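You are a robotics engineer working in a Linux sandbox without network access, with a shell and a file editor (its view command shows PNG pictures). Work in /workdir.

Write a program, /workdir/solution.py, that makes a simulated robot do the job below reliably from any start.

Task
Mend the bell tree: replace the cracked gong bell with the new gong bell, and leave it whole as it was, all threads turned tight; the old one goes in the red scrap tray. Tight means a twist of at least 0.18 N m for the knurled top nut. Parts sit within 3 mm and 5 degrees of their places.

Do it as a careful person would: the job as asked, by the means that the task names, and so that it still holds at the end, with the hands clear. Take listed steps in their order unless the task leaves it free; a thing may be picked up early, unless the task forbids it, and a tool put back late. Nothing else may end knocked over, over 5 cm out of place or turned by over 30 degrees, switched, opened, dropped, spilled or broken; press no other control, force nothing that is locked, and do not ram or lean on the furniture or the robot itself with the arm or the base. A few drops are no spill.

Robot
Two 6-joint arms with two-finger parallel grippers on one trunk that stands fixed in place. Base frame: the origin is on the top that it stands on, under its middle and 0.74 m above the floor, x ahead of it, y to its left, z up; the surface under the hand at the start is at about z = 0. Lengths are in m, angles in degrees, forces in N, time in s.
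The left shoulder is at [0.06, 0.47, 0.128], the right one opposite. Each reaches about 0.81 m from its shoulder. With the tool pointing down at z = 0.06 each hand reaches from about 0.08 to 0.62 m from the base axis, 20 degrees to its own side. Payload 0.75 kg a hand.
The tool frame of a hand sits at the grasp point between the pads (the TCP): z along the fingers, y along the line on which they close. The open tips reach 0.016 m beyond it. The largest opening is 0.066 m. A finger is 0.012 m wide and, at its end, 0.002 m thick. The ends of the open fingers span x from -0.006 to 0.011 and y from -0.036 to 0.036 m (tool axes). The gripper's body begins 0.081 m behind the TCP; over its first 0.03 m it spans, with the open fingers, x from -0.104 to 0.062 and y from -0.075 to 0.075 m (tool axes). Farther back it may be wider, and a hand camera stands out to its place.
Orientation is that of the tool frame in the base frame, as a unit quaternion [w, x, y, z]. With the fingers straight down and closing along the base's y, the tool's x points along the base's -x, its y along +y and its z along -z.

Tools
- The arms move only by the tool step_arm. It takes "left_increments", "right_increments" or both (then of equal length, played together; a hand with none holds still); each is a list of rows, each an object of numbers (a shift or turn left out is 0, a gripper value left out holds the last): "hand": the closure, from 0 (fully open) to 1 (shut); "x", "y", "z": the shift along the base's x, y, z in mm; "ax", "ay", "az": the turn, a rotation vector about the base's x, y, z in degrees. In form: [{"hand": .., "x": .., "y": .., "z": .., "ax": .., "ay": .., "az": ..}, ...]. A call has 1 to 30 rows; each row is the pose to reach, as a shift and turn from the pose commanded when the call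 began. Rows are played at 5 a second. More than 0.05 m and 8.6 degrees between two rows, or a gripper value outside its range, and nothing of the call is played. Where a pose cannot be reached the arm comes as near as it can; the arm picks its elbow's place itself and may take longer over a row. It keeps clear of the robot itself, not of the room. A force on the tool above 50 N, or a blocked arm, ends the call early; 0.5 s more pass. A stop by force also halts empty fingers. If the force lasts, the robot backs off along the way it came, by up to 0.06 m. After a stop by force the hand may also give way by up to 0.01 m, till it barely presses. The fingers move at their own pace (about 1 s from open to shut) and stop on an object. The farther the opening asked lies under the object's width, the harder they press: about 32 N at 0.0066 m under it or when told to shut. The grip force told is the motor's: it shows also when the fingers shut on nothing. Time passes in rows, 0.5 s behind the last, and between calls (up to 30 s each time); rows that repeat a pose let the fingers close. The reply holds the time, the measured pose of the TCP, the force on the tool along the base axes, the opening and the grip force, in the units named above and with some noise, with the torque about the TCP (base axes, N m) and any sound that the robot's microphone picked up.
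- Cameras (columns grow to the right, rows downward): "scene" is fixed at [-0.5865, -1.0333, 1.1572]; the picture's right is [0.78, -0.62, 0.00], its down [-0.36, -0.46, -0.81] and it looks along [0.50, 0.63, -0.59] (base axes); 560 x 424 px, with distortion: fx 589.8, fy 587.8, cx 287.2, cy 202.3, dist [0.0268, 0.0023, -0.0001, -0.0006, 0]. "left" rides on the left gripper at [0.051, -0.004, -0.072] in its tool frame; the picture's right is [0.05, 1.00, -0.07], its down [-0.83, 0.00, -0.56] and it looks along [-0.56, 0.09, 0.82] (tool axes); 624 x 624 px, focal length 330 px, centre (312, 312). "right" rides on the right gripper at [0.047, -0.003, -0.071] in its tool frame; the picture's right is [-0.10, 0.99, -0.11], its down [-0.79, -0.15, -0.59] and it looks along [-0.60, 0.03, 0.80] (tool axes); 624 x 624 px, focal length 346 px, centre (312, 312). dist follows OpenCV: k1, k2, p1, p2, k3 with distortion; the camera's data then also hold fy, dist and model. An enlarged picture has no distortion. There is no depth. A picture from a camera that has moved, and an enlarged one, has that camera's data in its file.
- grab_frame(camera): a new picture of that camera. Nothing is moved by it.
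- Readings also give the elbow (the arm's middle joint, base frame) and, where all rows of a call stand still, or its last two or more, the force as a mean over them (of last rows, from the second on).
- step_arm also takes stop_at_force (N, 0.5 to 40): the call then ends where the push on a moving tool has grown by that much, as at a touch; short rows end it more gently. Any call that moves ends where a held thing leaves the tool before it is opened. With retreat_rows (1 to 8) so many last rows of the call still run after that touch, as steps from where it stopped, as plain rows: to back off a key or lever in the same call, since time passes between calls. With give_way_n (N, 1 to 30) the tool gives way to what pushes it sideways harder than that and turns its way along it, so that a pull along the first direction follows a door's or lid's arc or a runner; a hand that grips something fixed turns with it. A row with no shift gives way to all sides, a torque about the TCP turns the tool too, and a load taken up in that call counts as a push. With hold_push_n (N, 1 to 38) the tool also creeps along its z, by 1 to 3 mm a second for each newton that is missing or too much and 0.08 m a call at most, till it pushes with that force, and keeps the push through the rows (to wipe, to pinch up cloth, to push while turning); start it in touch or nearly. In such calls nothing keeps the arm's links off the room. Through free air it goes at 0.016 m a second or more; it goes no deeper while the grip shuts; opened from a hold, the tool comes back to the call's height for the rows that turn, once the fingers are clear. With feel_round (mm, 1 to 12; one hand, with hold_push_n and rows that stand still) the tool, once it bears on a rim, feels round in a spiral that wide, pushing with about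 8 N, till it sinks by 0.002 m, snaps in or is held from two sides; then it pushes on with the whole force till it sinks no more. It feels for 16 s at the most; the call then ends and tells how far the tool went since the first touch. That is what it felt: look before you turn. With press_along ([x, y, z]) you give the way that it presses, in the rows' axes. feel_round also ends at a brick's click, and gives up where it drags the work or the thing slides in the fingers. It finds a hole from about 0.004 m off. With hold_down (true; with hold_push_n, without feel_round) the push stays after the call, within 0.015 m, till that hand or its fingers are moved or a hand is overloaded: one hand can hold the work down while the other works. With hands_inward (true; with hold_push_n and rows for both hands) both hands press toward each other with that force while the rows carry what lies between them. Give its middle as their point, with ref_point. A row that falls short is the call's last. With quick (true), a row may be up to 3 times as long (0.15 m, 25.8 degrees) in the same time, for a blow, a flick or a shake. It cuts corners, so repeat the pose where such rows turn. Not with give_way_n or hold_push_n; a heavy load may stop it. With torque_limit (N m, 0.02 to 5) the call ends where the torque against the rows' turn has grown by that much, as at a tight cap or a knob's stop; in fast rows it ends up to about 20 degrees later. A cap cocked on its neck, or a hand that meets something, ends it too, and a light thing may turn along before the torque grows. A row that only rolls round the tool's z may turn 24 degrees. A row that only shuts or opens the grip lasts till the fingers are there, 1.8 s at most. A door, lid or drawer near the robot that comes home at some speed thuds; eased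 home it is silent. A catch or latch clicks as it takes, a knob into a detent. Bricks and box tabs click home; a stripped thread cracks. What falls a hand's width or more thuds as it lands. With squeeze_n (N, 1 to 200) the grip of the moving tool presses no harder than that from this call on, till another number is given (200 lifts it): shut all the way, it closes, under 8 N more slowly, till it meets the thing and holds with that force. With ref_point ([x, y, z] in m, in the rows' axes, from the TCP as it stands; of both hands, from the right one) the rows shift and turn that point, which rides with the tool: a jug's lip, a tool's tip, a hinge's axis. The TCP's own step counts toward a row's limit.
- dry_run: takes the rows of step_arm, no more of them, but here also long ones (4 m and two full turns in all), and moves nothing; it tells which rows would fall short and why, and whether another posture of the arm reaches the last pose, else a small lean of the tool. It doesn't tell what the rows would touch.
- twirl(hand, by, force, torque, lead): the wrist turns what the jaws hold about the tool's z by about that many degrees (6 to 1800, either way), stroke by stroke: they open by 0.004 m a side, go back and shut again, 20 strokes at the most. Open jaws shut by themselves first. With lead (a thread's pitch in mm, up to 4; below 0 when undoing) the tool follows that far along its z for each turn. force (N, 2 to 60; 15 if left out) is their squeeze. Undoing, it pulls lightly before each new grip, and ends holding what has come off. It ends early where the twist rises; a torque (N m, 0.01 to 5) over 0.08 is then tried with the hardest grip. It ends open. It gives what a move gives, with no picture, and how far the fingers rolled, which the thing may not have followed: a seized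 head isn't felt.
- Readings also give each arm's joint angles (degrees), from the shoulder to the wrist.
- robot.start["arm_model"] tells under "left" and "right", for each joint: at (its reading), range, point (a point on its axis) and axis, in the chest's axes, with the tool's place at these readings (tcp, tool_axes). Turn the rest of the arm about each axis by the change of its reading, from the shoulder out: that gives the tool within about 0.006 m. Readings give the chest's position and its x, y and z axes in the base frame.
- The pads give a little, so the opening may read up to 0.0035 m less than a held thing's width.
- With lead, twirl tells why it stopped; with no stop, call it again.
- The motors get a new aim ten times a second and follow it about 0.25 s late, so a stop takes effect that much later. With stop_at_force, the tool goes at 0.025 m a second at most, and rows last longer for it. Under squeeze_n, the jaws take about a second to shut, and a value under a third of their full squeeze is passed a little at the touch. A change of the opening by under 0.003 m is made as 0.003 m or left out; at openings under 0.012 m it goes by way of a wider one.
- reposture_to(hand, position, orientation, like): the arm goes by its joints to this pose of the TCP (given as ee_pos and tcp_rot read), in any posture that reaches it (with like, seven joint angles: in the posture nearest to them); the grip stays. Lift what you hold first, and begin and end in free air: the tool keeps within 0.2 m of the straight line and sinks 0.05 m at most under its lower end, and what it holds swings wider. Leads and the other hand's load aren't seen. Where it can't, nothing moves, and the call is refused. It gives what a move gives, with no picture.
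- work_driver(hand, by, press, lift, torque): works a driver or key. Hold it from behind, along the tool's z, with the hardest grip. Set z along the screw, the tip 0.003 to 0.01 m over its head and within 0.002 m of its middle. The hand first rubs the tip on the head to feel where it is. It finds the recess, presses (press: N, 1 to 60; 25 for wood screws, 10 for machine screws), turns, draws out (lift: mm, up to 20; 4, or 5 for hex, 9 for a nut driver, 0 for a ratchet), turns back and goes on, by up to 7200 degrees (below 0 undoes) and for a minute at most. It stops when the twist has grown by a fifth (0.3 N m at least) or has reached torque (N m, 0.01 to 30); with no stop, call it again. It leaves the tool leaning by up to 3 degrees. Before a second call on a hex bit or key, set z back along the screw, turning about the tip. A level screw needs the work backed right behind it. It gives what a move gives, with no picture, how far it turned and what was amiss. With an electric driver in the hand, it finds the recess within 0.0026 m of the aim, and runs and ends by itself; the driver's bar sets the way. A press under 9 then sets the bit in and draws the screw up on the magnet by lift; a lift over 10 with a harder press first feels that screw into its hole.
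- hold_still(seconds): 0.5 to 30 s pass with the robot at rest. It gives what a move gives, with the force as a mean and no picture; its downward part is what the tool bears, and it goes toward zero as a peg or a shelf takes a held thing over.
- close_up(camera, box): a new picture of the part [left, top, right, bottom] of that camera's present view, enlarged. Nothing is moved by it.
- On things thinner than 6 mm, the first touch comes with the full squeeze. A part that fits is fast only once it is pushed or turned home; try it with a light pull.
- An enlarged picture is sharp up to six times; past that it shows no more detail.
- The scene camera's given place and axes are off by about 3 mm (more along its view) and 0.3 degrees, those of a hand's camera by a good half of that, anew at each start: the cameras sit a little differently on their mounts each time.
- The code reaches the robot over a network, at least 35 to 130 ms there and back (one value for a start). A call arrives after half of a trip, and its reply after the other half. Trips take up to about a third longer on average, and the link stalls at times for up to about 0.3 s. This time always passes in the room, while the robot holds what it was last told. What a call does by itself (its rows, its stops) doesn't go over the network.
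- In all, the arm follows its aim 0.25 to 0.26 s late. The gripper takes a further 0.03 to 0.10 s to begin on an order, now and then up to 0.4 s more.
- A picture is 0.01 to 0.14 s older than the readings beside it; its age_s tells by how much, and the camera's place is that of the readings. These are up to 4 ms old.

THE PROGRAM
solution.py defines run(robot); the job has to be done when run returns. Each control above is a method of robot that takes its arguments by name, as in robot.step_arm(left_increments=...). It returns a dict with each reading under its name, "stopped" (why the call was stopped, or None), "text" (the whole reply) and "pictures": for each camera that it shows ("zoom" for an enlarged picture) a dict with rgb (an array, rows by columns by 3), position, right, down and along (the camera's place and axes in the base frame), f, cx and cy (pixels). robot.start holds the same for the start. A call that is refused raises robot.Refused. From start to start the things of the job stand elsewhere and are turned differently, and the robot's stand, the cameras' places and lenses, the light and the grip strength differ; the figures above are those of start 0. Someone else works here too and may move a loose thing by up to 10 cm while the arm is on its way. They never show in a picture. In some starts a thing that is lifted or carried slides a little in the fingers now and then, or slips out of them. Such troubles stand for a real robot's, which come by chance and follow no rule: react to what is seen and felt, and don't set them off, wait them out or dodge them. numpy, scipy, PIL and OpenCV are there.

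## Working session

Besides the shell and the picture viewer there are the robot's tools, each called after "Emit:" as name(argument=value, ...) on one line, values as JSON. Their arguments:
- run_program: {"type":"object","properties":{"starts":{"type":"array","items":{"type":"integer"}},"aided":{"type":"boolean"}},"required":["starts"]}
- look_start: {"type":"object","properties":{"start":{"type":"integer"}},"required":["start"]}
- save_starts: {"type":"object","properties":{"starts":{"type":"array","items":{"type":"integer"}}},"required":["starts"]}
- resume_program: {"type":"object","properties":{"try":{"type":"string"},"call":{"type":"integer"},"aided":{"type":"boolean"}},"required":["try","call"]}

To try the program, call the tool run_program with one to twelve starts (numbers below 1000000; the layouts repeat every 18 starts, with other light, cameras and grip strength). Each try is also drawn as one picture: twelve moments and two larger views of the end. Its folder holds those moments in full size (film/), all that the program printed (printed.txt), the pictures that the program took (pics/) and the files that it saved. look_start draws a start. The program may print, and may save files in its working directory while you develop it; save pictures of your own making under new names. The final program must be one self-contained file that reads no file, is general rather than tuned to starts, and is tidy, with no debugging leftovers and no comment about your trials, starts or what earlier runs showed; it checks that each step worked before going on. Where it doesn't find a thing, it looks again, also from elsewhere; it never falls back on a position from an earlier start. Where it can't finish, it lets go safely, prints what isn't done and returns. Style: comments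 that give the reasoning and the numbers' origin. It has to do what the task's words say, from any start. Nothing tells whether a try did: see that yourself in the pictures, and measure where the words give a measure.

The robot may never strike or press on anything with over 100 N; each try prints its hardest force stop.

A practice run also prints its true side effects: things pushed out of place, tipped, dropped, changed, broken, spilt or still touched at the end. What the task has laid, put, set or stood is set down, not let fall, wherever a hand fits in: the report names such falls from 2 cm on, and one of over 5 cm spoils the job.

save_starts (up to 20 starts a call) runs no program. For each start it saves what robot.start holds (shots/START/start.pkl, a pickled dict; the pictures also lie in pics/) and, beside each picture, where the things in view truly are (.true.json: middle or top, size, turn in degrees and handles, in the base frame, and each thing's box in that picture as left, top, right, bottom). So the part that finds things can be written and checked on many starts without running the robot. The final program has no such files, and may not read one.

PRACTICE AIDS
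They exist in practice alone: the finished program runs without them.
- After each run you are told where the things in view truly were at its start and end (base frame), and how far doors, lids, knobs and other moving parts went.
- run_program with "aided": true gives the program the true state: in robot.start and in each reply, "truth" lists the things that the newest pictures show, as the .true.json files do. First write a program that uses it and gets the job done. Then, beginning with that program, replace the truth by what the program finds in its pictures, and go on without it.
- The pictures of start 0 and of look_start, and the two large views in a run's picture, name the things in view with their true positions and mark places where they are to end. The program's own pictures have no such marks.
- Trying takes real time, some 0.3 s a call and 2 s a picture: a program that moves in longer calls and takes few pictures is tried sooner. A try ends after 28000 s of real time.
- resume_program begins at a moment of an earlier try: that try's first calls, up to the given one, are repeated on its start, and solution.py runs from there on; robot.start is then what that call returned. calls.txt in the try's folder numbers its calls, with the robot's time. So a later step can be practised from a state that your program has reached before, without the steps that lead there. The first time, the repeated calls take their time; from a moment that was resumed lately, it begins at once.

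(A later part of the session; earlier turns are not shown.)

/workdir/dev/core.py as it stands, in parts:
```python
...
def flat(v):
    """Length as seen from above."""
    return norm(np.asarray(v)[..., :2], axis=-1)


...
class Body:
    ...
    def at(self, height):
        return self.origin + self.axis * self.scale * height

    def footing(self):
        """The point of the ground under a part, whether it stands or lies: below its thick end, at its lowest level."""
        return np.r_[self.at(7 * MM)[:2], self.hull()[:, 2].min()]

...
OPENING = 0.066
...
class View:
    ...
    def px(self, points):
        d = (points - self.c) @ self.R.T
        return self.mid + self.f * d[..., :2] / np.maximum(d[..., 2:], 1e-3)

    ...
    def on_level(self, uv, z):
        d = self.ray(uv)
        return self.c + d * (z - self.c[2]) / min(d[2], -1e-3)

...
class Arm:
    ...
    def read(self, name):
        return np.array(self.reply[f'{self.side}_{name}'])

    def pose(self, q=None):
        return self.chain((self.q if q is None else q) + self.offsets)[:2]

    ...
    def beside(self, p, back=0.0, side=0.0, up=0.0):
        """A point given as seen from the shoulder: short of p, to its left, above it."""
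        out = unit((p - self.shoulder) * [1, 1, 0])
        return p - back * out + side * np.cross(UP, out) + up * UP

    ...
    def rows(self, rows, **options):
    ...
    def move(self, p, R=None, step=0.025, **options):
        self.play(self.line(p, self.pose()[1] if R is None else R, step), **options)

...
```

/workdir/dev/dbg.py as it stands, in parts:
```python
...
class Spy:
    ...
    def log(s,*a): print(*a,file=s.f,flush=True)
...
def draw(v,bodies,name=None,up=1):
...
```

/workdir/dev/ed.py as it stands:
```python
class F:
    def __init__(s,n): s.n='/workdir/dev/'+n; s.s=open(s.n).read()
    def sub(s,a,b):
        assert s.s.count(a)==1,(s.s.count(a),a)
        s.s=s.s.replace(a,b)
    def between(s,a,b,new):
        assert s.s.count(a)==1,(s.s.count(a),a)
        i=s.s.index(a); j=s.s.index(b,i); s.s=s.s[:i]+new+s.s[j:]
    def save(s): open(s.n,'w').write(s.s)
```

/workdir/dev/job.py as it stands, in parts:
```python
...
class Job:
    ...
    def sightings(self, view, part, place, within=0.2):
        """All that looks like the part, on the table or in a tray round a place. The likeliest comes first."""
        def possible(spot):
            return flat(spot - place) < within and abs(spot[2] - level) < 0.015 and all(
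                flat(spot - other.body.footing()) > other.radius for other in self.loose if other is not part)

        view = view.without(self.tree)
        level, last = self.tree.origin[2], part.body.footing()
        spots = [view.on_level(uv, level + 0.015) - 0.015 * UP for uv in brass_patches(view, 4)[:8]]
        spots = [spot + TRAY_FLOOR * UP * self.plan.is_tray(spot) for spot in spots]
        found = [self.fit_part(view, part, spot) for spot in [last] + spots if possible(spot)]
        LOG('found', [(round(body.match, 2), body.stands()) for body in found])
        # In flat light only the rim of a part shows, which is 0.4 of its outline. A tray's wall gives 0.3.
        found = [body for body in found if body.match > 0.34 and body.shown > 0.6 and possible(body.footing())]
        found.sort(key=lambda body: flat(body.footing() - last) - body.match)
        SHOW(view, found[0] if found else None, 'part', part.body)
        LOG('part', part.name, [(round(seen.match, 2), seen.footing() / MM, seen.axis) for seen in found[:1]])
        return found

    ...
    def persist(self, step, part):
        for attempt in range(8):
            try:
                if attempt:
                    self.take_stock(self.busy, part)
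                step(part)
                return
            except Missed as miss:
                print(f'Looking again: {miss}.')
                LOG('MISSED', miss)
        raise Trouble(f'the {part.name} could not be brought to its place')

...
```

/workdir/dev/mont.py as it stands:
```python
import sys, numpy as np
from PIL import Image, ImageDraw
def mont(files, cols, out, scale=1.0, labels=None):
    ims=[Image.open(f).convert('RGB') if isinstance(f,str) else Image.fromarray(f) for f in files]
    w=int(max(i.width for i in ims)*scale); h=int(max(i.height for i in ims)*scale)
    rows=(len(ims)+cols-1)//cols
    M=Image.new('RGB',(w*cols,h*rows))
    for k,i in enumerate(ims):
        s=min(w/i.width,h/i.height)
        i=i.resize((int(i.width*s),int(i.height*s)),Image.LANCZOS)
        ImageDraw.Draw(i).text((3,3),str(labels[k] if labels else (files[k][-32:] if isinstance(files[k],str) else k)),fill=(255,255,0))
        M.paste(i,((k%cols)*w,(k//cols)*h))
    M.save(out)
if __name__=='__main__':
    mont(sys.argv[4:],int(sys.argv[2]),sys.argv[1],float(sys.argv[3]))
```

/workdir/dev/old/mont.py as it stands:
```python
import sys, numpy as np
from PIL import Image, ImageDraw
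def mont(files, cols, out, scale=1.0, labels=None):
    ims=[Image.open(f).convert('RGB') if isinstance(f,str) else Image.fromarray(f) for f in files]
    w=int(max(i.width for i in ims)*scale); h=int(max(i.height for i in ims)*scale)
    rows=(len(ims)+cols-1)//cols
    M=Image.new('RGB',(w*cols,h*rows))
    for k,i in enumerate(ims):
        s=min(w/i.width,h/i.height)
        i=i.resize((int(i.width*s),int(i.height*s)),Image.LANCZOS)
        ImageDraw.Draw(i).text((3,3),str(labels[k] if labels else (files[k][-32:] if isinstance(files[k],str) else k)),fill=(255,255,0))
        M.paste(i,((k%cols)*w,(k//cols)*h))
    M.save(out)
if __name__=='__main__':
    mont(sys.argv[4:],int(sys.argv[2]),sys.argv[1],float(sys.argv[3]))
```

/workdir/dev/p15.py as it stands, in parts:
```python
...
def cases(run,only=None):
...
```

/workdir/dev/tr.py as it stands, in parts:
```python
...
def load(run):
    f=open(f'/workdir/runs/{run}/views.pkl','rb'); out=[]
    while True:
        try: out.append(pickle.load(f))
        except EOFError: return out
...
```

```bash
cd /workdir && cat > dev/p17.py <<'EOF'
import sys; sys.path.insert(0,'/workdir/dev')
from p15 import *; import mont
job.LOG=lambda *a: None; ims=[]; labs=[]
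for run,ns in (('052_start140',[337]),('052_start134',[162]),('052_start136',[156]),('041_start112',[185,357]),('052_start138',[154,332]),('041_start115',[164,313])):
    for n,j,part,v,b,T in cases(run,'nut'):
        if n not in ns: continue
        fits=[]; f0=j.fit_part; j.fit_part=lambda *a: fits.append(f0(*a)) or fits[-1]
        j.sightings(v,part,part.body.footing() if v.c[2]<0.3 else v.on_level((312,200),0))
        for s in fits:
            if s.match>0.32 and flat(s.footing()-part.body.footing())>0.02:
                c=np.clip(v.px(s.at(0.01)),70,554).astype(int); ims.append(np.ascontiguousarray(dbg.draw(v,s)[c[1]-70:c[1]+70,c[0]-70:c[0]+70])); labs.append('%s %d m%.2f s%.2f'%(run[-3:],n,s.match,s.shown))
mont.mont(ims,5,'/tmp/m.png',2,labs)
EOF
python3 dev/p17.py
```

```text
(no output)
```

View /tmp/m.png

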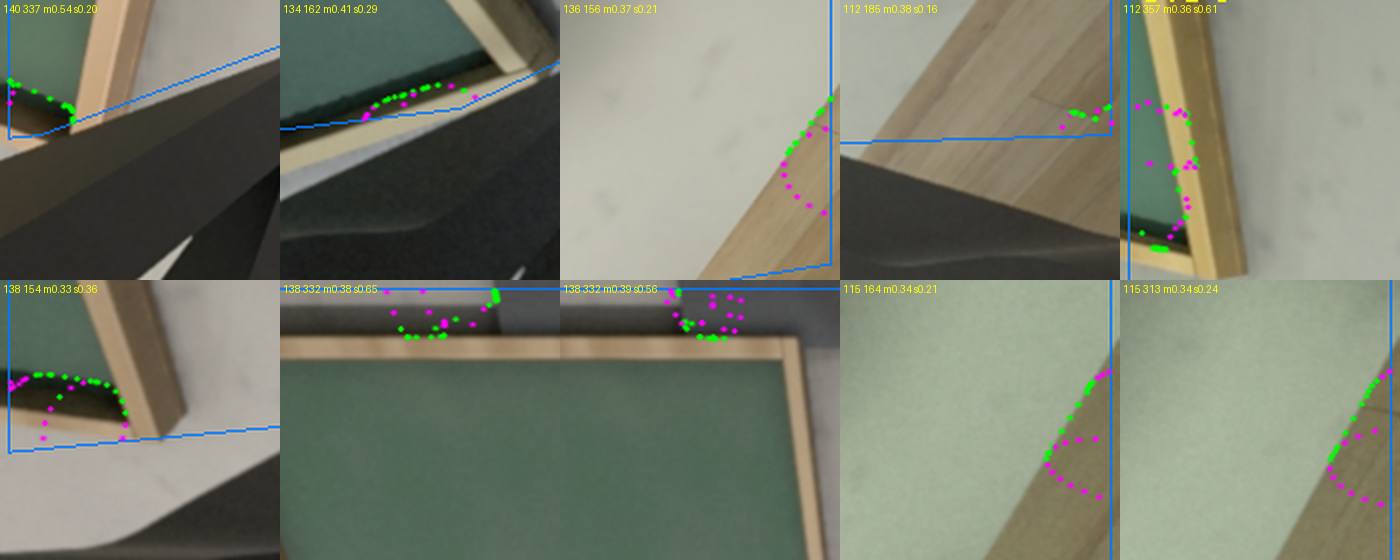

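```bash
cd /workdir/dev && python3 - <<'EOF'
from ed import F
f=F('job.py')
f.sub("if body.match > 0.34 and body.shown > 0.6 and possible","if body.match * body.shown > 0.34 and possible")
f.sub("        for attempt in range(8):\n            try:","        for attempt in range(12):\n            try:")
f.save()
EOF
cat > drop.py <<'EOF'
"""dev only: lets a part fall once, to exercise the recovery"""
import numpy as np
from core import *
def make(names, back=0.0):
    def fn(j,R):
        todo=set(names); sd=j.set_down
        def set_down(arm,part,ground):
            if part.name in todo:
                todo.remove(part.name)
                b=back if part is j.nut else 0.11
                if b: arm.move(arm.beside(arm.pose()[0],back=b))
                R.log('STAGED DROP',part.name,'after call',R.n)
                arm.rows([{'hand':1-(arm.read('gripper_width')+0.006)/OPENING}]*3+[{'hand':1}]*4)
            return sd(arm,part,ground)
        type(j).set_down=lambda s,*a: set_down(*a)
    return fn
EOF
cd .. && cat > solution.py <<'EOF'
import sys; sys.path.insert(0,'/workdir/dev'); import drv, drop
def run(robot): drv.go(robot,stop=1,then=drop.make(['top nut']))
EOF
```

```text
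(no output)
```

Emit:
run_program(starts=[138,139,130,131,132,133,134,135], aided=true)

```text
start 138: the program ran to its end; ended at 517 s after 201 calls; force stops 0; side effects: none; picture: runs/054_start138/film.png
truly, at the start (base frame, m): bell tree foot middle [0.295, -0.047, 0.085], turned -108.0 degrees; largest gong bell middle [0.295, -0.047, 0.045], turned -108.0 degrees; large gong bell middle [0.295, -0.047, 0.072], turned -108.0 degrees; new gong bell middle [0.243, -0.256, 0.014], turned -108.0 degrees; small gong bell middle [0.295, -0.047, 0.124], turned -108.0 degrees; smallest gong bell middle [0.295, -0.047, 0.151], turned -108.0 degrees; knurled top nut middle [0.295, -0.047, 0.186], turned -108.0 degrees; cracked gong bell middle [0.295, -0.047, 0.098], turned -108.0 degrees; red scrap tray top [0.321, 0.195, -0.002], turned -108.0 degrees; red scrap tray middle [0.321, 0.195, 0.0], turned -108.0 degrees; spares tray middle [0.212, -0.274, 0.0], turned -90.0 degrees; leaflet middle [0.578, 0.102, 0.125], turned -93.0 degrees
truly, at the end (base frame, m): bell tree foot middle [0.289, -0.048, 0.085], turned -101.0 degrees; largest gong bell middle [0.289, -0.048, 0.045], turned -101.0 degrees; large gong bell middle [0.289, -0.048, 0.072], turned -101.0 degrees; new gong bell middle [0.243, -0.256, 0.014], turned -108.0 degrees; small gong bell middle [0.289, -0.048, 0.125], turned -101.0 degrees; smallest gong bell middle [0.289, -0.048, 0.151], turned -101.0 degrees; knurled top nut middle [0.094, 0.154, 0.011], turned 44.0 degrees; cracked gong bell middle [0.289, -0.048, 0.098], turned -101.0 degrees; red scrap tray top [0.321, 0.195, -0.002], turned -108.0 degrees; yellow t-shirt middle [0.432, -0.538, 0.028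], its own corners (two of the hem, then the upper outer ends) [[0.436, -0.458, -0.003], [0.437, -0.531, -0.003], [0.33, -0.577, -0.003], [0.514, -0.491, -0.003]], the middle of its top edge [0.401, -0.619, 0.001], 21% lying open; clothes basket middle [0.423, -0.534, 0.032], turned 174.0 degrees; spares tray middle [0.212, -0.274, 0.0], turned -90.0 degrees; red scrap tray middle [0.321, 0.195, 0.0], turned -108.0 degrees
Looking again: a part left the fingers.
The new bell is on the tree, the top nut is tight and the cracked bell lies in the red tray.

start 139: the program ran to its end; ended at 1485 s after 607 calls; force stops 73, the hardest at 76 N; side effects: none; picture: runs/054_start139/film.png
truly, at the start (base frame, m): bell tree foot middle [0.272, -0.091, 0.096], turned -91.0 degrees; largest gong bell middle [0.272, -0.091, 0.055], turned -91.0 degrees; large gong bell middle [0.272, -0.091, 0.083], turned -91.0 degrees; new gong bell middle [0.283, -0.307, 0.023], turned -91.0 degrees; small gong bell middle [0.272, -0.091, 0.138], turned -91.0 degrees; smallest gong bell middle [0.272, -0.091, 0.166], turned -91.0 degrees; knurled top nut middle [0.272, -0.091, 0.203], turned -91.0 degrees; cracked gong bell middle [0.272, -0.091, 0.11], turned -91.0 degrees; red scrap tray top [0.261, 0.167, 0.005], turned -96.0 degrees; spares tray middle [0.271, -0.306, 0.007], turned -91.0 degrees; leaflet middle [0.539, -0.129, 0.132], turned -87.0 degrees; red scrap tray middle [0.261, 0.167, 0.007], turned -96.0 degrees
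truly, at the end (base frame, m): bell tree foot middle [0.27, -0.077, 0.096], turned -98.0 degrees; largest gong bell middle [0.27, -0.076, 0.055], turned -97.0 degrees; large gong bell middle [0.27, -0.077, 0.083], turned -99.0 degrees; new gong bell middle [0.283, -0.307, 0.023], turned -91.0 degrees; small gong bell middle [0.27, -0.077, 0.138], turned 119.0 degrees; smallest gong bell middle [0.343, 0.059, 0.018], turned -17.0 degrees; knurled top nut middle [0.285, -0.186, 0.01], turned 94.0 degrees; cracked gong bell middle [0.27, -0.077, 0.111], turned 22.0 degrees; red scrap tray top [0.261, 0.167, 0.005], turned -96.0 degrees; spares tray middle [0.271, -0.306, 0.007], turned -91.0 degrees; yellow t-shirt middle [0.462, -0.604, 0.036], its own corners (two of the hem, then the upper outer ends) [[0.458, -0.525, 0.005], [0.466, -0.598, 0.005], [0.363, -0.653, 0.005], [0.54, -0.551, 0.005]], the middle of its top edge [0.438, -0.688, 0.009], 20% lying open; clothes basket middle [0.453, -0.601, 0.042], turned 179.0 degrees; red scrap tray middle [0.261, 0.167, 0.007], turned -96.0 degrees
Looking again: a part left the fingers.
Looking again: the fingers missed the top nut.
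Looking again: the fingers missed the top nut.
Looking again: the fingers missed the top nut.
Looking again: the fingers missed the top nut.
Looking again: the fingers missed the top nut.
Looking again: the fingers missed the top nut.
Looking again: the fingers missed the top nut.
Looking again: the fingers missed the top nut.
Looking again: the fingers missed the top nut.
Looking again: the fingers missed the top nut.
Looking again: the fingers missed the top nut.
Stopped: the top nut could not be brought to its place. Not done: take off the top nut, take off the smallest bell, take off the small bell, scrap the cracked bell, put on the new bell, put on the small bell, put on the smallest bell, fasten the top nut.

start 130: the program ran to its end; ended at 506 s after 215 calls; force stops 0; side effects: none; picture: runs/054_start130/film.png
truly, at the start (base frame, m): bell tree foot middle [0.257, -0.076, 0.093], turned -89.0 degrees; largest gong bell middle [0.257, -0.076, 0.053], turned -89.0 degrees; large gong bell middle [0.257, -0.076, 0.08], turned -89.0 degrees; new gong bell middle [0.277, -0.291, 0.022], turned -89.0 degrees; small gong bell middle [0.257, -0.076, 0.133], turned -89.0 degrees; smallest gong bell middle [0.257, -0.076, 0.16], turned -89.0 degrees; knurled top nut middle [0.257, -0.076, 0.195], turned -89.0 degrees; cracked gong bell middle [0.257, -0.076, 0.107], turned -89.0 degrees; red scrap tray top [0.277, 0.144, 0.006], turned -95.0 degrees; leaflet middle [0.563, -0.12, 0.132], turned -93.0 degrees; spares tray middle [0.262, -0.333, 0.008], turned -89.0 degrees
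truly, at the end (base frame, m): bell tree foot middle [0.257, -0.077, 0.093], turned -89.0 degrees; largest gong bell middle [0.257, -0.076, 0.053], turned -89.0 degrees; large gong bell middle [0.257, -0.076, 0.08], turned -89.0 degrees; new gong bell middle [0.277, -0.291, 0.022], turned -89.0 degrees; small gong bell middle [0.257, -0.076, 0.133], turned -89.0 degrees; smallest gong bell middle [0.257, -0.076, 0.16], turned -89.0 degrees; knurled top nut middle [0.104, -0.145, 0.019], turned 139.0 degrees; cracked gong bell middle [0.257, -0.076, 0.107], turned -89.0 degrees; red scrap tray top [0.277, 0.144, 0.006], turned -95.0 degrees; spares tray middle [0.262, -0.333, 0.008], turned -89.0 degrees; yellow t-shirt middle [0.429, -0.607, 0.035], its own corners (two of the hem, then the upper outer ends) [[0.43, -0.528, 0.005], [0.433, -0.601, 0.005], [0.328, -0.65, 0.005], [0.51, -0.558, 0.005]], the middle of its top edge [0.401, -0.69, 0.009], 21% lying open; clothes basket middle [0.42, -0.604, 0.037], turned 176.0 degrees; red scrap tray middle [0.277, 0.144, 0.008], turned -95.0 degrees
Looking again: a part left the fingers.
The new bell is on the tree, the top nut is tight and the cracked bell lies in the red tray.

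start 131: the program ran to its end; ended at 497 s after 210 calls; force stops 0; side effects: none; picture: runs/054_start131/film.png
truly, at the start (base frame, m): bell tree foot middle [0.266, -0.062, 0.083], turned -88.0 degrees; largest gong bell middle [0.266, -0.062, 0.045], turned -88.0 degrees; large gong bell middle [0.266, -0.062, 0.071], turned -88.0 degrees; new gong bell middle [0.289, -0.277, 0.015], turned -88.0 degrees; small gong bell middle [0.266, -0.062, 0.122], turned -88.0 degrees; smallest gong bell middle [0.266, -0.062, 0.148], turned -88.0 degrees; knurled top nut middle [0.266, -0.062, 0.183], turned -88.0 degrees; cracked gong bell middle [0.266, -0.062, 0.096], turned -88.0 degrees; red scrap tray top [0.284, 0.151, -0.001], turned -121.0 degrees; red scrap tray middle [0.284, 0.151, 0.001], turned -121.0 degrees; spares tray middle [0.284, -0.263, 0.001], turned -88.0 degrees; leaflet middle [0.54, -0.042, 0.125], turned -102.0 degrees
truly, at the end (base frame, m): bell tree foot middle [0.265, -0.063, 0.083], turned -87.0 degrees; largest gong bell middle [0.265, -0.063, 0.045], turned -87.0 degrees; large gong bell middle [0.265, -0.063, 0.071], turned -87.0 degrees; new gong bell middle [0.289, -0.277, 0.015], turned -88.0 degrees; small gong bell middle [0.265, -0.063, 0.122], turned -87.0 degrees; smallest gong bell middle [0.266, -0.062, 0.148], turned -87.0 degrees; knurled top nut middle [0.089, -0.149, 0.011], turned -35.0 degrees; cracked gong bell middle [0.265, -0.063, 0.096], turned -87.0 degrees; red scrap tray top [0.284, 0.151, -0.001], turned -121.0 degrees; spares tray middle [0.284, -0.263, 0.001], turned -88.0 degrees; yellow t-shirt middle [0.49, -0.551, 0.029], its own corners (two of the hem, then the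 upper outer ends) [[0.482, -0.472, -0.002], [0.493, -0.544, -0.002], [0.394, -0.604, -0.002], [0.565, -0.493, -0.002]], the middle of its top edge [0.471, -0.636, 0.002], 21% lying open; clothes basket middle [0.481, -0.548, 0.035], turned -178.0 degrees; red scrap tray middle [0.284, 0.151, 0.001], turned -121.0 degrees
Looking again: a part left the fingers.
The new bell is on the tree, the top nut is tight and the cracked bell lies in the red tray.

start 132: the program ran to its end; ended at 637 s after 243 calls; force stops 0; side effects: none; picture: runs/054_start132/film.png
truly, at the start (base frame, m): bell tree foot middle [0.256, -0.055, 0.092], turned -81.0 degrees; largest gong bell middle [0.256, -0.055, 0.052], turned -81.0 degrees; large gong bell middle [0.256, -0.055, 0.079], turned -81.0 degrees; new gong bell middle [0.306, -0.264, 0.02], turned -81.0 degrees; small gong bell middle [0.256, -0.055, 0.133], turned -81.0 degrees; smallest gong bell middle [0.256, -0.055, 0.16], turned -81.0 degrees; knurled top nut middle [0.256, -0.055, 0.196], turned -81.0 degrees; cracked gong bell middle [0.256, -0.055, 0.106], turned -81.0 degrees; red scrap tray top [0.257, 0.164, 0.003], turned -94.0 degrees; red scrap tray middle [0.257, 0.164, 0.005], turned -94.0 degrees; leaflet middle [0.547, -0.164, 0.13], turned -96.0 degrees; spares tray middle [0.287, -0.298, 0.005], turned -79.0 degrees
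truly, at the end (base frame, m): bell tree foot middle [0.256, -0.055, 0.092], turned -80.0 degrees; largest gong bell middle [0.256, -0.055, 0.052], turned -80.0 degrees; large gong bell middle [0.256, -0.055, 0.079], turned -80.0 degrees; new gong bell middle [0.306, -0.264, 0.02], turned -81.0 degrees; small gong bell middle [0.256, -0.055, 0.133], turned -80.0 degrees; smallest gong bell middle [0.256, -0.055, 0.16], turned -80.0 degrees; knurled top nut middle [0.085, -0.145, 0.017], turned 29.0 degrees; cracked gong bell middle [0.256, -0.055, 0.106], turned -80.0 degrees; red scrap tray top [0.257, 0.164, 0.003], turned -94.0 degrees; spares tray middle [0.287, -0.298, 0.005], turned -79.0 degrees; yellow t-shirt middle [0.463, -0.583, 0.033], its own corners (two of the hem, then the upper outer ends) [[0.459, -0.504, 0.003], [0.466, -0.576, 0.003], [0.363, -0.631, 0.003], [0.541, -0.53, 0.003]], the middle of its top edge [0.438, -0.667, 0.006], 21% lying open; clothes basket middle [0.453, -0.58, 0.035], turned 179.0 degrees; red scrap tray middle [0.257, 0.164, 0.005], turned -94.0 degrees
Looking again: a part left the fingers.
Looking again: the top nut does not stand where it was set down.
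The new bell is on the tree, the top nut is tight and the cracked bell lies in the red tray.

start 133: the program ran to its end; ended at 1075 s after 517 calls; force stops 0; side effects: none; picture: runs/054_start133/film.png
truly, at the start (base frame, m): bell tree foot middle [0.246, -0.093, 0.082], turned -97.0 degrees; largest gong bell middle [0.246, -0.093, 0.043], turned -97.0 degrees; large gong bell middle [0.246, -0.093, 0.069], turned -97.0 degrees; new gong bell middle [0.237, -0.308, 0.013], turned -97.0 degrees; small gong bell middle [0.246, -0.093, 0.121], turned -97.0 degrees; smallest gong bell middle [0.246, -0.093, 0.147], turned -97.0 degrees; knurled top nut middle [0.246, -0.093, 0.181], turned -97.0 degrees; cracked gong bell middle [0.246, -0.093, 0.095], turned -97.0 degrees; red scrap tray top [0.209, 0.156, -0.003], turned -82.0 degrees; leaflet middle [0.526, -0.124, 0.123], turned -76.0 degrees; red scrap tray middle [0.209, 0.156, -0.001], turned -82.0 degrees; spares tray middle [0.256, -0.34, -0.001], turned -91.0 degrees
truly, at the end (base frame, m): bell tree foot middle [0.246, -0.094, 0.082], turned -96.0 degrees; largest gong bell middle [0.246, -0.094, 0.043], turned -96.0 degrees; large gong bell middle [0.246, -0.094, 0.069], turned -96.0 degrees; new gong bell middle [0.237, -0.308, 0.013], turned -97.0 degrees; small gong bell middle [0.246, -0.094, 0.121], turned -96.0 degrees; smallest gong bell middle [0.246, -0.094, 0.147], turned -96.0 degrees; knurled top nut middle [0.149, -0.031, 0.001], turned -146.0 degrees; cracked gong bell middle [0.246, -0.094, 0.095], turned -96.0 degrees; red scrap tray top [0.209, 0.156, -0.003], turned -82.0 degrees; spares tray middle [0.256, -0.34, -0.001], turned -91.0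 degrees; yellow t-shirt middle [0.49, -0.584, 0.026], its own corners (two of the hem, then the upper outer ends) [[0.479, -0.506, -0.004], [0.493, -0.577, -0.004], [0.396, -0.641, -0.004], [0.563, -0.523, -0.004]], the middle of its top edge [0.475, -0.669, 0.0], 20% lying open; clothes basket middle [0.481, -0.582, 0.029], turned -175.0 degrees; red scrap tray middle [0.209, 0.156, -0.001], turned -82.0 degrees
Looking again: a part left the fingers.
Looking again: the fingers missed the top nut.
Looking again: the fingers missed the top nut.
Looking again: the fingers missed the top nut.
Looking again: the fingers missed the top nut.
Looking again: the fingers missed the top nut.
Looking again: the fingers missed the top nut.
Looking again: the fingers missed the top nut.
Looking again: the fingers missed the top nut.
Looking again: the fingers missed the top nut.
Looking again: the top nut is not where it was.
Looking again: the fingers missed the top nut.
Stopped: the top nut could not be brought to its place. Not done: take off the top nut, take off the smallest bell, take off the small bell, scrap the cracked bell, put on the new bell, put on the small bell, put on the smallest bell, fasten the top nut.

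start 134: the program ran to its end; ended at 386 s after 162 calls; force stops 0; side effects: none; picture: runs/054_start134/film.png
truly, at the start (base frame, m): bell tree foot middle [0.224, -0.003, 0.098], turned -108.0 degrees; largest gong bell middle [0.224, -0.003, 0.056], turned -108.0 degrees; large gong bell middle [0.224, -0.003, 0.084], turned -108.0 degrees; new gong bell middle [0.17, -0.212, 0.023], turned -108.0 degrees; small gong bell middle [0.224, -0.003, 0.14], turned -108.0 degrees; smallest gong bell middle [0.224, -0.003, 0.168], turned -108.0 degrees; knurled top nut middle [0.224, -0.003, 0.206], turned -108.0 degrees; cracked gong bell middle [0.224, -0.003, 0.112], turned -108.0 degrees; red scrap tray top [0.291, 0.212, 0.005], turned -107.0 degrees; yellow t-shirt middle [0.312, -0.541, 0.034], its own corners (two of the hem, then the upper outer ends) [[0.328, -0.462, 0.005], [0.314, -0.534, 0.005], [0.204, -0.564, 0.004], [0.401, -0.506, 0.004]], the middle of its top edge [0.267, -0.617, 0.009], 21% lying open; clothes basket middle [0.304, -0.535, 0.04], turned 166.0 degrees; red scrap tray middle [0.291, 0.212, 0.007], turned -107.0 degrees; leaflet middle [0.542, -0.014, 0.132], turned -106.0 degrees; spares tray middle [0.179, -0.251, 0.007], turned -150.0 degrees
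truly, at the end (base frame, m): bell tree foot middle [0.221, -0.006, 0.098], turned -106.0 degrees; largest gong bell middle [0.221, -0.006, 0.056], turned -106.0 degrees; large gong bell middle [0.221, -0.006, 0.084], turned -106.0 degrees; new gong bell middle [0.17, -0.212, 0.023], turned -108.0 degrees; small gong bell middle [0.221, -0.006, 0.14], turned -106.0 degrees; smallest gong bell middle [0.221, -0.006, 0.168], turned -106.0 degrees; knurled top nut middle [0.189, -0.118, 0.019], turned 42.0 degrees; cracked gong bell middle [0.221, -0.006, 0.112], turned -106.0 degrees; red scrap tray top [0.291, 0.212, 0.005], turned -107.0 degrees; yellow t-shirt middle [0.312, -0.541, 0.034], its own corners (two of the hem, then the upper outer ends) [[0.328, -0.462, 0.005], [0.314, -0.534, 0.005], [0.204, -0.564, 0.004], [0.401, -0.506, 0.004]], the middle of its top edge [0.267, -0.617, 0.009], 21% lying open; clothes basket middle [0.304, -0.535, 0.04], turned 166.0 degrees; spares tray middle [0.179, -0.251, 0.007], turned -150.0 degrees; red scrap tray middle [0.291, 0.212, 0.007], turned -107.0 degrees
Looking again: a part left the fingers.
The new bell is on the tree, the top nut is tight and the cracked bell lies in the red tray.

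start 135: the program ran to its end; ended at 1322 s after 551 calls; force stops 0; side effects: none; picture: runs/054_start135/film.png
truly, at the start (base frame, m): bell tree foot middle [0.288, -0.081, 0.093], turned -91.0 degrees; largest gong bell middle [0.288, -0.081, 0.052], turned -91.0 degrees; large gong bell middle [0.288, -0.081, 0.079], turned -91.0 degrees; new gong bell middle [0.3, -0.296, 0.021], turned -91.0 degrees; small gong bell middle [0.288, -0.081, 0.133], turned -91.0 degrees; smallest gong bell middle [0.288, -0.081, 0.16], turned -91.0 degrees; knurled top nut middle [0.288, -0.081, 0.197], turned -91.0 degrees; cracked gong bell middle [0.288, -0.081, 0.106], turned -91.0 degrees; red scrap tray top [0.239, 0.189, 0.004], turned -87.0 degrees; red scrap tray middle [0.239, 0.189, 0.006], turned -87.0 degrees; spares tray middle [0.34, -0.298, 0.006], turned -53.0 degrees; leaflet middle [0.554, -0.076, 0.13], turned -81.0 degrees
truly, at the end (base frame, m): bell tree foot middle [0.289, -0.083, 0.093], turned -93.0 degrees; largest gong bell middle [0.289, -0.082, 0.052], turned -93.0 degrees; large gong bell middle [0.289, -0.082, 0.079], turned -93.0 degrees; new gong bell middle [0.3, -0.296, 0.021], turned -91.0 degrees; small gong bell middle [0.289, -0.082, 0.133], turned -93.0 degrees; smallest gong bell middle [0.289, -0.082, 0.161], turned -93.0 degrees; knurled top nut middle [0.004, 0.159, 0.008], turned 43.0 degrees; cracked gong bell middle [0.289, -0.082, 0.106], turned -93.0 degrees; red scrap tray top [0.239, 0.189, 0.004], turned -87.0 degrees; spares tray middle [0.34, -0.298, 0.006], turned -53.0 degrees; red scrap tray middle [0.239, 0.189, 0.006], turned -87.0 degrees; yellow t-shirt middle [0.553, -0.499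, 0.034], its own corners (two of the hem, then the upper outer ends) [[0.535, -0.422, 0.003], [0.556, -0.492, 0.003], [0.465, -0.565, 0.003], [0.619, -0.432, 0.003]], the middle of its top edge [0.547, -0.585, 0.007], 20% lying open; clothes basket middle [0.544, -0.498, 0.038], turned -170.0 degrees
Looking again: a part left the fingers.
Looking again: the top nut does not stand where it was set down.
Looking again: the top nut does not stand where it was set down.
Looking again: the top nut does not stand where it was set down.
Looking again: the top nut does not stand where it was set down.
Looking again: the top nut does not stand where it was set down.
Looking again: the top nut does not stand where it was set down.
Looking again: the top nut does not stand where it was set down.
Looking again: the top nut does not stand where it was set down.
Looking again: the top nut does not stand where it was set down.
Looking again: the top nut does not stand where it was set down.
Looking again: the top nut does not stand where it was set down.
Stopped: the top nut could not be brought to its place. Not done: take off the top nut, take off the smallest bell, take off the small bell, scrap the cracked bell, put on the new bell, put on the small bell, put on the smallest bell, fasten the top nut.
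```

```bash
cd /workdir && s() { sed 's/np.True_/T/g; s/np.False_/F/g; s/array//g; s/  */ /g'; }; for r in 139 133; do echo == $r; awk '/STAGED/{f=1} f' runs/054_start$r/log.txt | awk '/^approach/{g++} g==1' | grep -v "^nut\|^tree\|^top\|^found" | head -12 | s | sed 's/ T \[[^]]*\]//' | cut -c1-170; done; echo == 135;  awk '/STAGED/{f=1} f' runs/054_start135/log.txt | grep "^approach\|^held\|^spot\|MISSED\|^part" | head -32 | s | cut -c1-150
```

```text
== 139
approach [(-36, 124, 1.0, 0.0), (0, 124, 1.0, 0.0)]
#183 step_ r (16, [-28.3, 66.7, -40.9, -25.5, -7.4]) t 441.4 p [ 241.5 -233.6 245.6] F [-0.3, 0.3, 2.9] w 65.7 0.1 r -48.5 
#184 step_ r (15, [-14.3, 41.9, -113.5, -15.8, -4.6]) t 445.0 p [ 226.6 -191.6 132.2] F [-0.17, 0.58, 2.84] w 65.7 0.0 r -73.6 
part top nut [(0.48, ([ 302.57, -188.19, -4.82]), ([-0.95, 0.08, -0.29]))]
#186 step_ r (17, [41.2, -4.7, -48.7, 0.2, -0.5]) t 452.4 p [ 268.1 -197.2 82.6] F [-0.06, 1.13, 2.84] w 65.7 0.0 r -70.4 
part top nut [(0.5, ([ 302.16, -188.52, -1.9 ]), ([-0.96, 0.11, -0.27]))]
#188 step_ r (5, [25.9, -2.1, -46.7, 0.1, -0.5]) t 459.4 p [ 278.3 -184.3 61.7] F [-5.8, -8.0, 1.9] w 43.7 0.2 r -62.5 stopped in row 5 (right hand): the force on the too
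 > stopped in row 5 (right hand): the force on the tool passed its limit at 54 N (the readings are from after the stop); the commanded pose is now the measured one
#189 step_ r (12, [13.0, -13.2, -41.1, -4.6, 1.0]) t 461.3 p [ 279.2 -184.4 59.8] F [-3.6, -5.2, 4.4] w 43.3 0.0 r -60.1 stopped in row 7 (right hand): the force on the t
 > stopped in row 7 (right hand): the force on the tool passed its limit at 53 N (the readings are from after the stop); the commanded pose is now the measured one
#190 step_ r (6, [16.0, -6.7, -34.4, -4.3, 1.6]) t 463.0 p [ 279.2 -182.5 58.3] F [-3.9, -7.7, 5.4] w 39.9 0.1 r -59.7 stopped in row 5 (right hand): the force on the too
 > stopped in row 5 (right hand): the force on the tool passed its limit at 72 N (the readings are from after the stop); the commanded pose is now the measured one
== 133
approach [(-36, -103, 1.0, 0.0), (0, -103, 1.0, 0.0)]
#172 step_ l (15, [-128.3, -70.9, -52.0, 21.2, -14.4]) t 429.4 p [170.5 24.4 230.4] F [-0.1, -1.8, 3.9] w 66.0 0.0 r -44.8 
#173 step_ l (15, [-88.0, -46.4, -109.4, 13.8, -8.9]) t 431.6 p [105.8 -14.2 204.6] F [-0.6, -1.5, 3.9] w 66.0 0.0 r -71.5 
 > left hand out of reach, approached as far as the arm can: row 8 (row 8: the arm would meet the robot's body; short by 0.012 m and 6.0 degrees)
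part top nut [(0.45, ([154.34, -30.1 , -9.92]), ([-0.97, 0.04, -0.26]))]
#175 step_ l (10, [17.4, -10.2, -131.0, 2.7, -1.7]) t 438.4 p [105.9 -14.3 201.8] F [0.2, -3.5, 4.5] w 66.0 0.1 r -71.2 
 > left hand out of reach, approached as far as the arm can: row 1 (row 1: the arm would meet the robot's body; short by 0.005 m and 0.0 degrees)
part top nut [(0.41, ([153.99, -30.15, -10.02]), ([-0.97, 0.03, -0.22]))]
#177 step_ l (10, [41.6, -10.2, -180.8, 2.7, -1.7]) t 446.1 p [106.7 -14.9 197.3] F [0.4, 1.2, 0.7] w 45.0 0.0 r -70.9 
 > left hand out of reach, approached as far as the arm can: row 1 (row 1: the arm would meet the robot's body; short by 0.004 m and 0.0 degrees)
#178 step_ l (21, [21.1, -4.6, -100.7, 1.4, -0.8]) t 446.9 p [106.7 -14.9 197.3] F [-0.2, 0.8, 0.5] w 45.0 0.0 r -70.9 
 > left hand out of reach, approached as far as the arm can: row 1 (row 1: the arm would meet the robot's body; short by 0.004 m and 1.0 degrees)
== 135
MISSED a part left the fingers
part top nut [(0.57, ([184.66, -26.42, -2.25]), ([-0.76, 0.6 , -0.24]))]
part top nut [(0.58, ([185.2 , -25.7 , -3.44]), ([-0.75, 0.61, -0.26]))]
part top nut [(0.6, ([185.72, -28.61, -1.26]), ([-0.74, 0.62, -0.28]))]
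part top nut [(0.51, ([185.42, -27.2 , -2.93]), ([-0.73, 0.62, -0.28]))]
approach [(0, -144, 0.0, 0.0)]
part top nut [(0.59, ([183.36, -27.86, -2.31]), ([-0.74, 0.62, -0.28]))]
part top nut [(0.54, ([183.93, -28.29, -1.87]), ([-0.74, 0.61, -0.28]))]
held 0.83 [-2.44 -0.37 3.03] [-0.23 -0.21 -0.82] [ 7.14 -0.37 11.3 ]
spot [ 2. 171. -3.53] 20.94999507665634
held 0.66 [ 0.02 -0.22 -0.13] [0.14 1.49 0.48] [ 7.16 -0.6 11.17]
part top nut [(0.53, ([ 3.17, 171.32, -1.81]), ([-0.18, -0.94, -0.28]))]
MISSED the top nut does not stand where it was set down
part top nut [(0.64, ([ 4.55, 171.44, -2.41]), ([-0.19, -0.94, -0.3 ]))]
part top nut [(0.6, ([ 4.72, 171.77, -2.01]), ([-0.18, -0.94, -0.28]))]
part top nut [(0.6, ([ 4.72, 171.76, -2.01]), ([-0.19, -0.94, -0.28]))]
part top nut [(0.52, ([ 3.93, 169.44, -2.1 ]), ([-0.18, -0.94, -0.28]))]
part top nut [(0.51, ([ 4.09, 169.33, -2.32]), ([-0.18, -0.94, -0.27]))]
part top nut [(0.51, ([ 4.09, 169.33, -2.21]), ([-0.18, -0.95, -0.27]))]
part top nut [(0.61, ([ 4.84, 173.33, -2.37]), ([-0.21, -0.93, -0.31]))]
part top nut [(0.58, ([ 4.57, 172.79, -2.94]), ([-0.19, -0.94, -0.28]))]
approach [(-36, -1, 1.0, 0.0), (0, -1, 1.0, 0.01)]
part top nut [(0.58, ([ 3.63, 170.73, -2.35]), ([-0.18, -0.94, -0.29]))]
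part top nut [(0.62, ([ 3.13, 170.82, -1.93]), ([-0.19, -0.94, -0.28]))]
held 0.68 [ 1.22 -0.54 1.15] [-0.03 0.3 -0.12] [ 8.61 -0.54 10.08]
spot [ 2. 171. -3.53] 20.94999507665634
held 0.69 [ 0. 0.08 -0.01] [-0.01 -0.27 -0.01] [ 8.61 -0.46 10.07]
part top nut [(0.56, ([ 1.99, 171.86, -1.79]), ([-0.18, -0.94, -0.28]))]
MISSED the top nut does not stand where it was set down
part top nut [(0.62, ([ 3.69, 172.12, -2.54]), ([-0.19, -0.94, -0.3 ]))]
part top nut [(0.61, ([ 3.6 , 172.14, -2.11]), ([-0.18, -0.94, -0.28]))]
part top nut [(0.6, ([ 3.61, 172.14, -2.1 ]), ([-0.18, -0.94, -0.28]))]
```

```bash
cd /workdir && ls runs/054_start139/film | head -20; python3 dev/mont.py /tmp/m.png 3 0.9 $(ls runs/054_start139/film/* | sed -n '5p;7p;9p') $(ls runs/054_start133/film/* | sed -n '6p;8p;10p')
```

```text
00_0s.png
01_43s.png
02_98s.png
03_149s.png
04_224s.png
05_353s.png
06_492s.png
07_764s.png
08_903s.png
09_1059s.png
10_1314s.png
11_1485s.png
```

View /tmp/m.png

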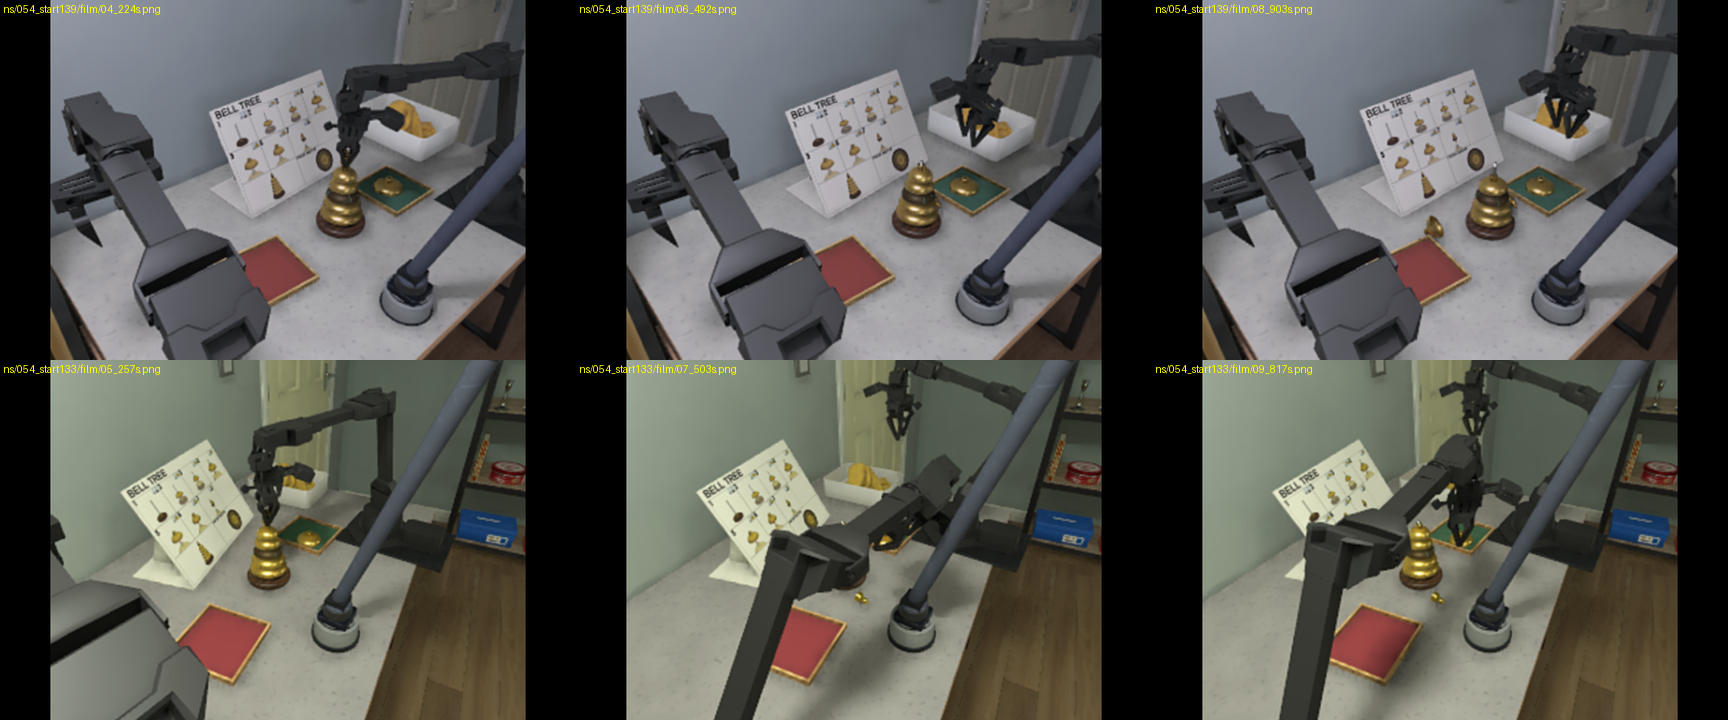

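```bash
cd /workdir && cat runs/0[2-5]*/log.txt | grep -a "^      >" | grep -av "left the tool" | sed 's/[-0-9.]\+/N/g; s/left\|right/X/g' | cut -c1-150 | sort | uniq -c | sort -rn | head -12; grep -al "out of reach" runs/0[345]*/log.txt | tr '\n' ' '; cat start0/pics/000_scene.json | head -c 600
```

```text
    200       > X hand out of reach, approached as far as the arm can: row N (row N: the arm would meet the robot's body; short by N m and N degrees)
    125       > stops so far: N, the hardest at N N
     77       > stopped in row N (X hand): the force on the tool passed its limit at N N (the readings are from after the stop); the commanded pose is now the
     16       > the X tool went since the first touch: [N, N, N]
     12       > the X tool went since the first touch: [N, N, N] | stopped in row N (X hand): it sank and bears again, or is held from two sides; the commande
     10       > heard: thud
      3       > X hand out of reach, approached as far as the arm can: row N (row N: the arm can't take that pose from this posture; short by N m and N degree
      2       > stops so far: N, the hardest at N N | stopped in row N (X hand): the force on the tool passed its limit at N N (the readings are from after th
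      2       > X hand out of reach, approached as far as the arm can: row N (row N: the arm would meet the other arm; short by N m and N degrees)
runs/039_start36/log.txt runs/054_start130/log.txt runs/054_start133/log.txt runs/054_start138/log.txt {"position": [-0.5865, -1.0333, 1.1572], "right": [0.7829, -0.6221, 0.0], "down": [-0.3648, -0.4591, -0.81], "along": [0.5039, 0.6342, -0.5864], "f": 589.8, "cx": 287.2, "cy": 202.3, "fy": 587.8, "dist": [0.0268, 0.0023, -0.0001, -0.0006, 0], "model": "radial", "age_s": 0.1}
```

View /workdir/start0/pics/000_scene.png

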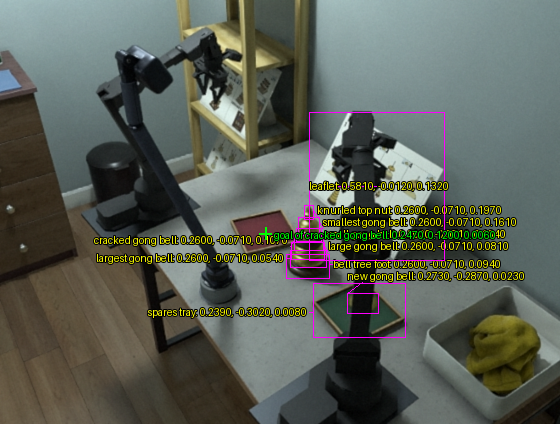

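```bash
cd /workdir && python3 - <<'EOF'
import json,numpy as np
c=json.load(open('start0/pics/000_scene.json')); P=np.array(c['position']); R=np.array([c['right'],c['down'],c['along']])
for uv in [(220,293),(219,280),(214,264),(200,246),(170,206),(132,153)]:
    d=np.r_[(uv[0]-c['cx'])/c['f'],(uv[1]-c['cy'])/c['fy'],1]@R; t=-P[1]/d[1]; print(np.round(P+t*d,3), round(t/c['f']*1000,2),'mm/px')
EOF
for r in 130 138; do grep -a -B2 "out of reach" runs/054_start$r/log.txt | sed 's/ T \[[^]]*\]//' | cut -c1-200 | head -8; grep -a "^approach\|^spot" runs/054_start$r/log.txt; done
```

```text
[-0.003  0.    -0.002] 2.76 mm/px
[-0.002  0.     0.047] 2.71 mm/px
[-0.012  0.     0.111] 2.64 mm/px
[-0.047  0.     0.192] 2.53 mm/px
[-0.113  0.     0.348] 2.32 mm/px
[-0.181  0.     0.517] 2.09 mm/px
#210 step_ r (3, [0, 0, 0, 0, 0])  t 490.1 p [ 112.3 -140.    24.5] F [5.81, -6.38, 21.36] w 43.7 0.1 r -0.8 
#211 step_ r (17, [-0.8, 6.2, 59.8, 1.6, 1.0])  t 493.7 p [  99.8 -142.8   61.2] F [0.6, 0.5, -5.3] w 44.8 0.1 r 0.9 
      > right hand out of reach, approached as far as the arm can: row 15 (row 15: the arm can't take that pose from this posture; short by 0.003 m and 0.0 degrees)
approach [(-36, -93, 1.0, 0.0), (0, -93, 1.0, 0.0)]
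spot [  95.   -144.     -1.67] 86.34068623781205
#189 step_ l (14, [2.1, 1.6, -5.1, 0.5, -0.5])  t 481.4 p [105.6 151.1  52.9] F [1.6, -1.0, 3.2] w 23.5 32.8 r -13.3 
#190 step_ l (14, [-6.0, -2.1, -29.2, -1.3, 0.2])  t 484.3 p [108.3 153.7  47.7] F [1.4, -2.8, 1.7] w 23.5 33.3 r -17.5 
      > left hand out of reach, approached as far as the arm can: row 11 (row 11: the arm can't take that pose from this posture; short by 0.01 m and 3.0 degrees)
--
#196 step_ l (3, [0, 0, 0, 0, 0])  t 496.6 p [ 96.5 146.3  14.4] F [-5.8, 4.22, 11.47] w 43.4 0.0 r 4.3 
#197 step_ l (18, [-4.2, -5.5, 69.0, -1.5, 0.3])  t 500.3 p [101.4 150.4  51.9] F [-0.5, 0.0, -7.3] w 44.6 0.0 r 5.6 
      > left hand out of reach, approached as far as the arm can: row 15 (row 15: the arm can't take that pose from this posture; short by 0.006 m and 1.0 degrees)
approach [(-36, -128, 1.0, 0.002), (0, -128, 1.0, 0.0)]
spot [ 95.   141.    -9.39] 89.34999809265138
```

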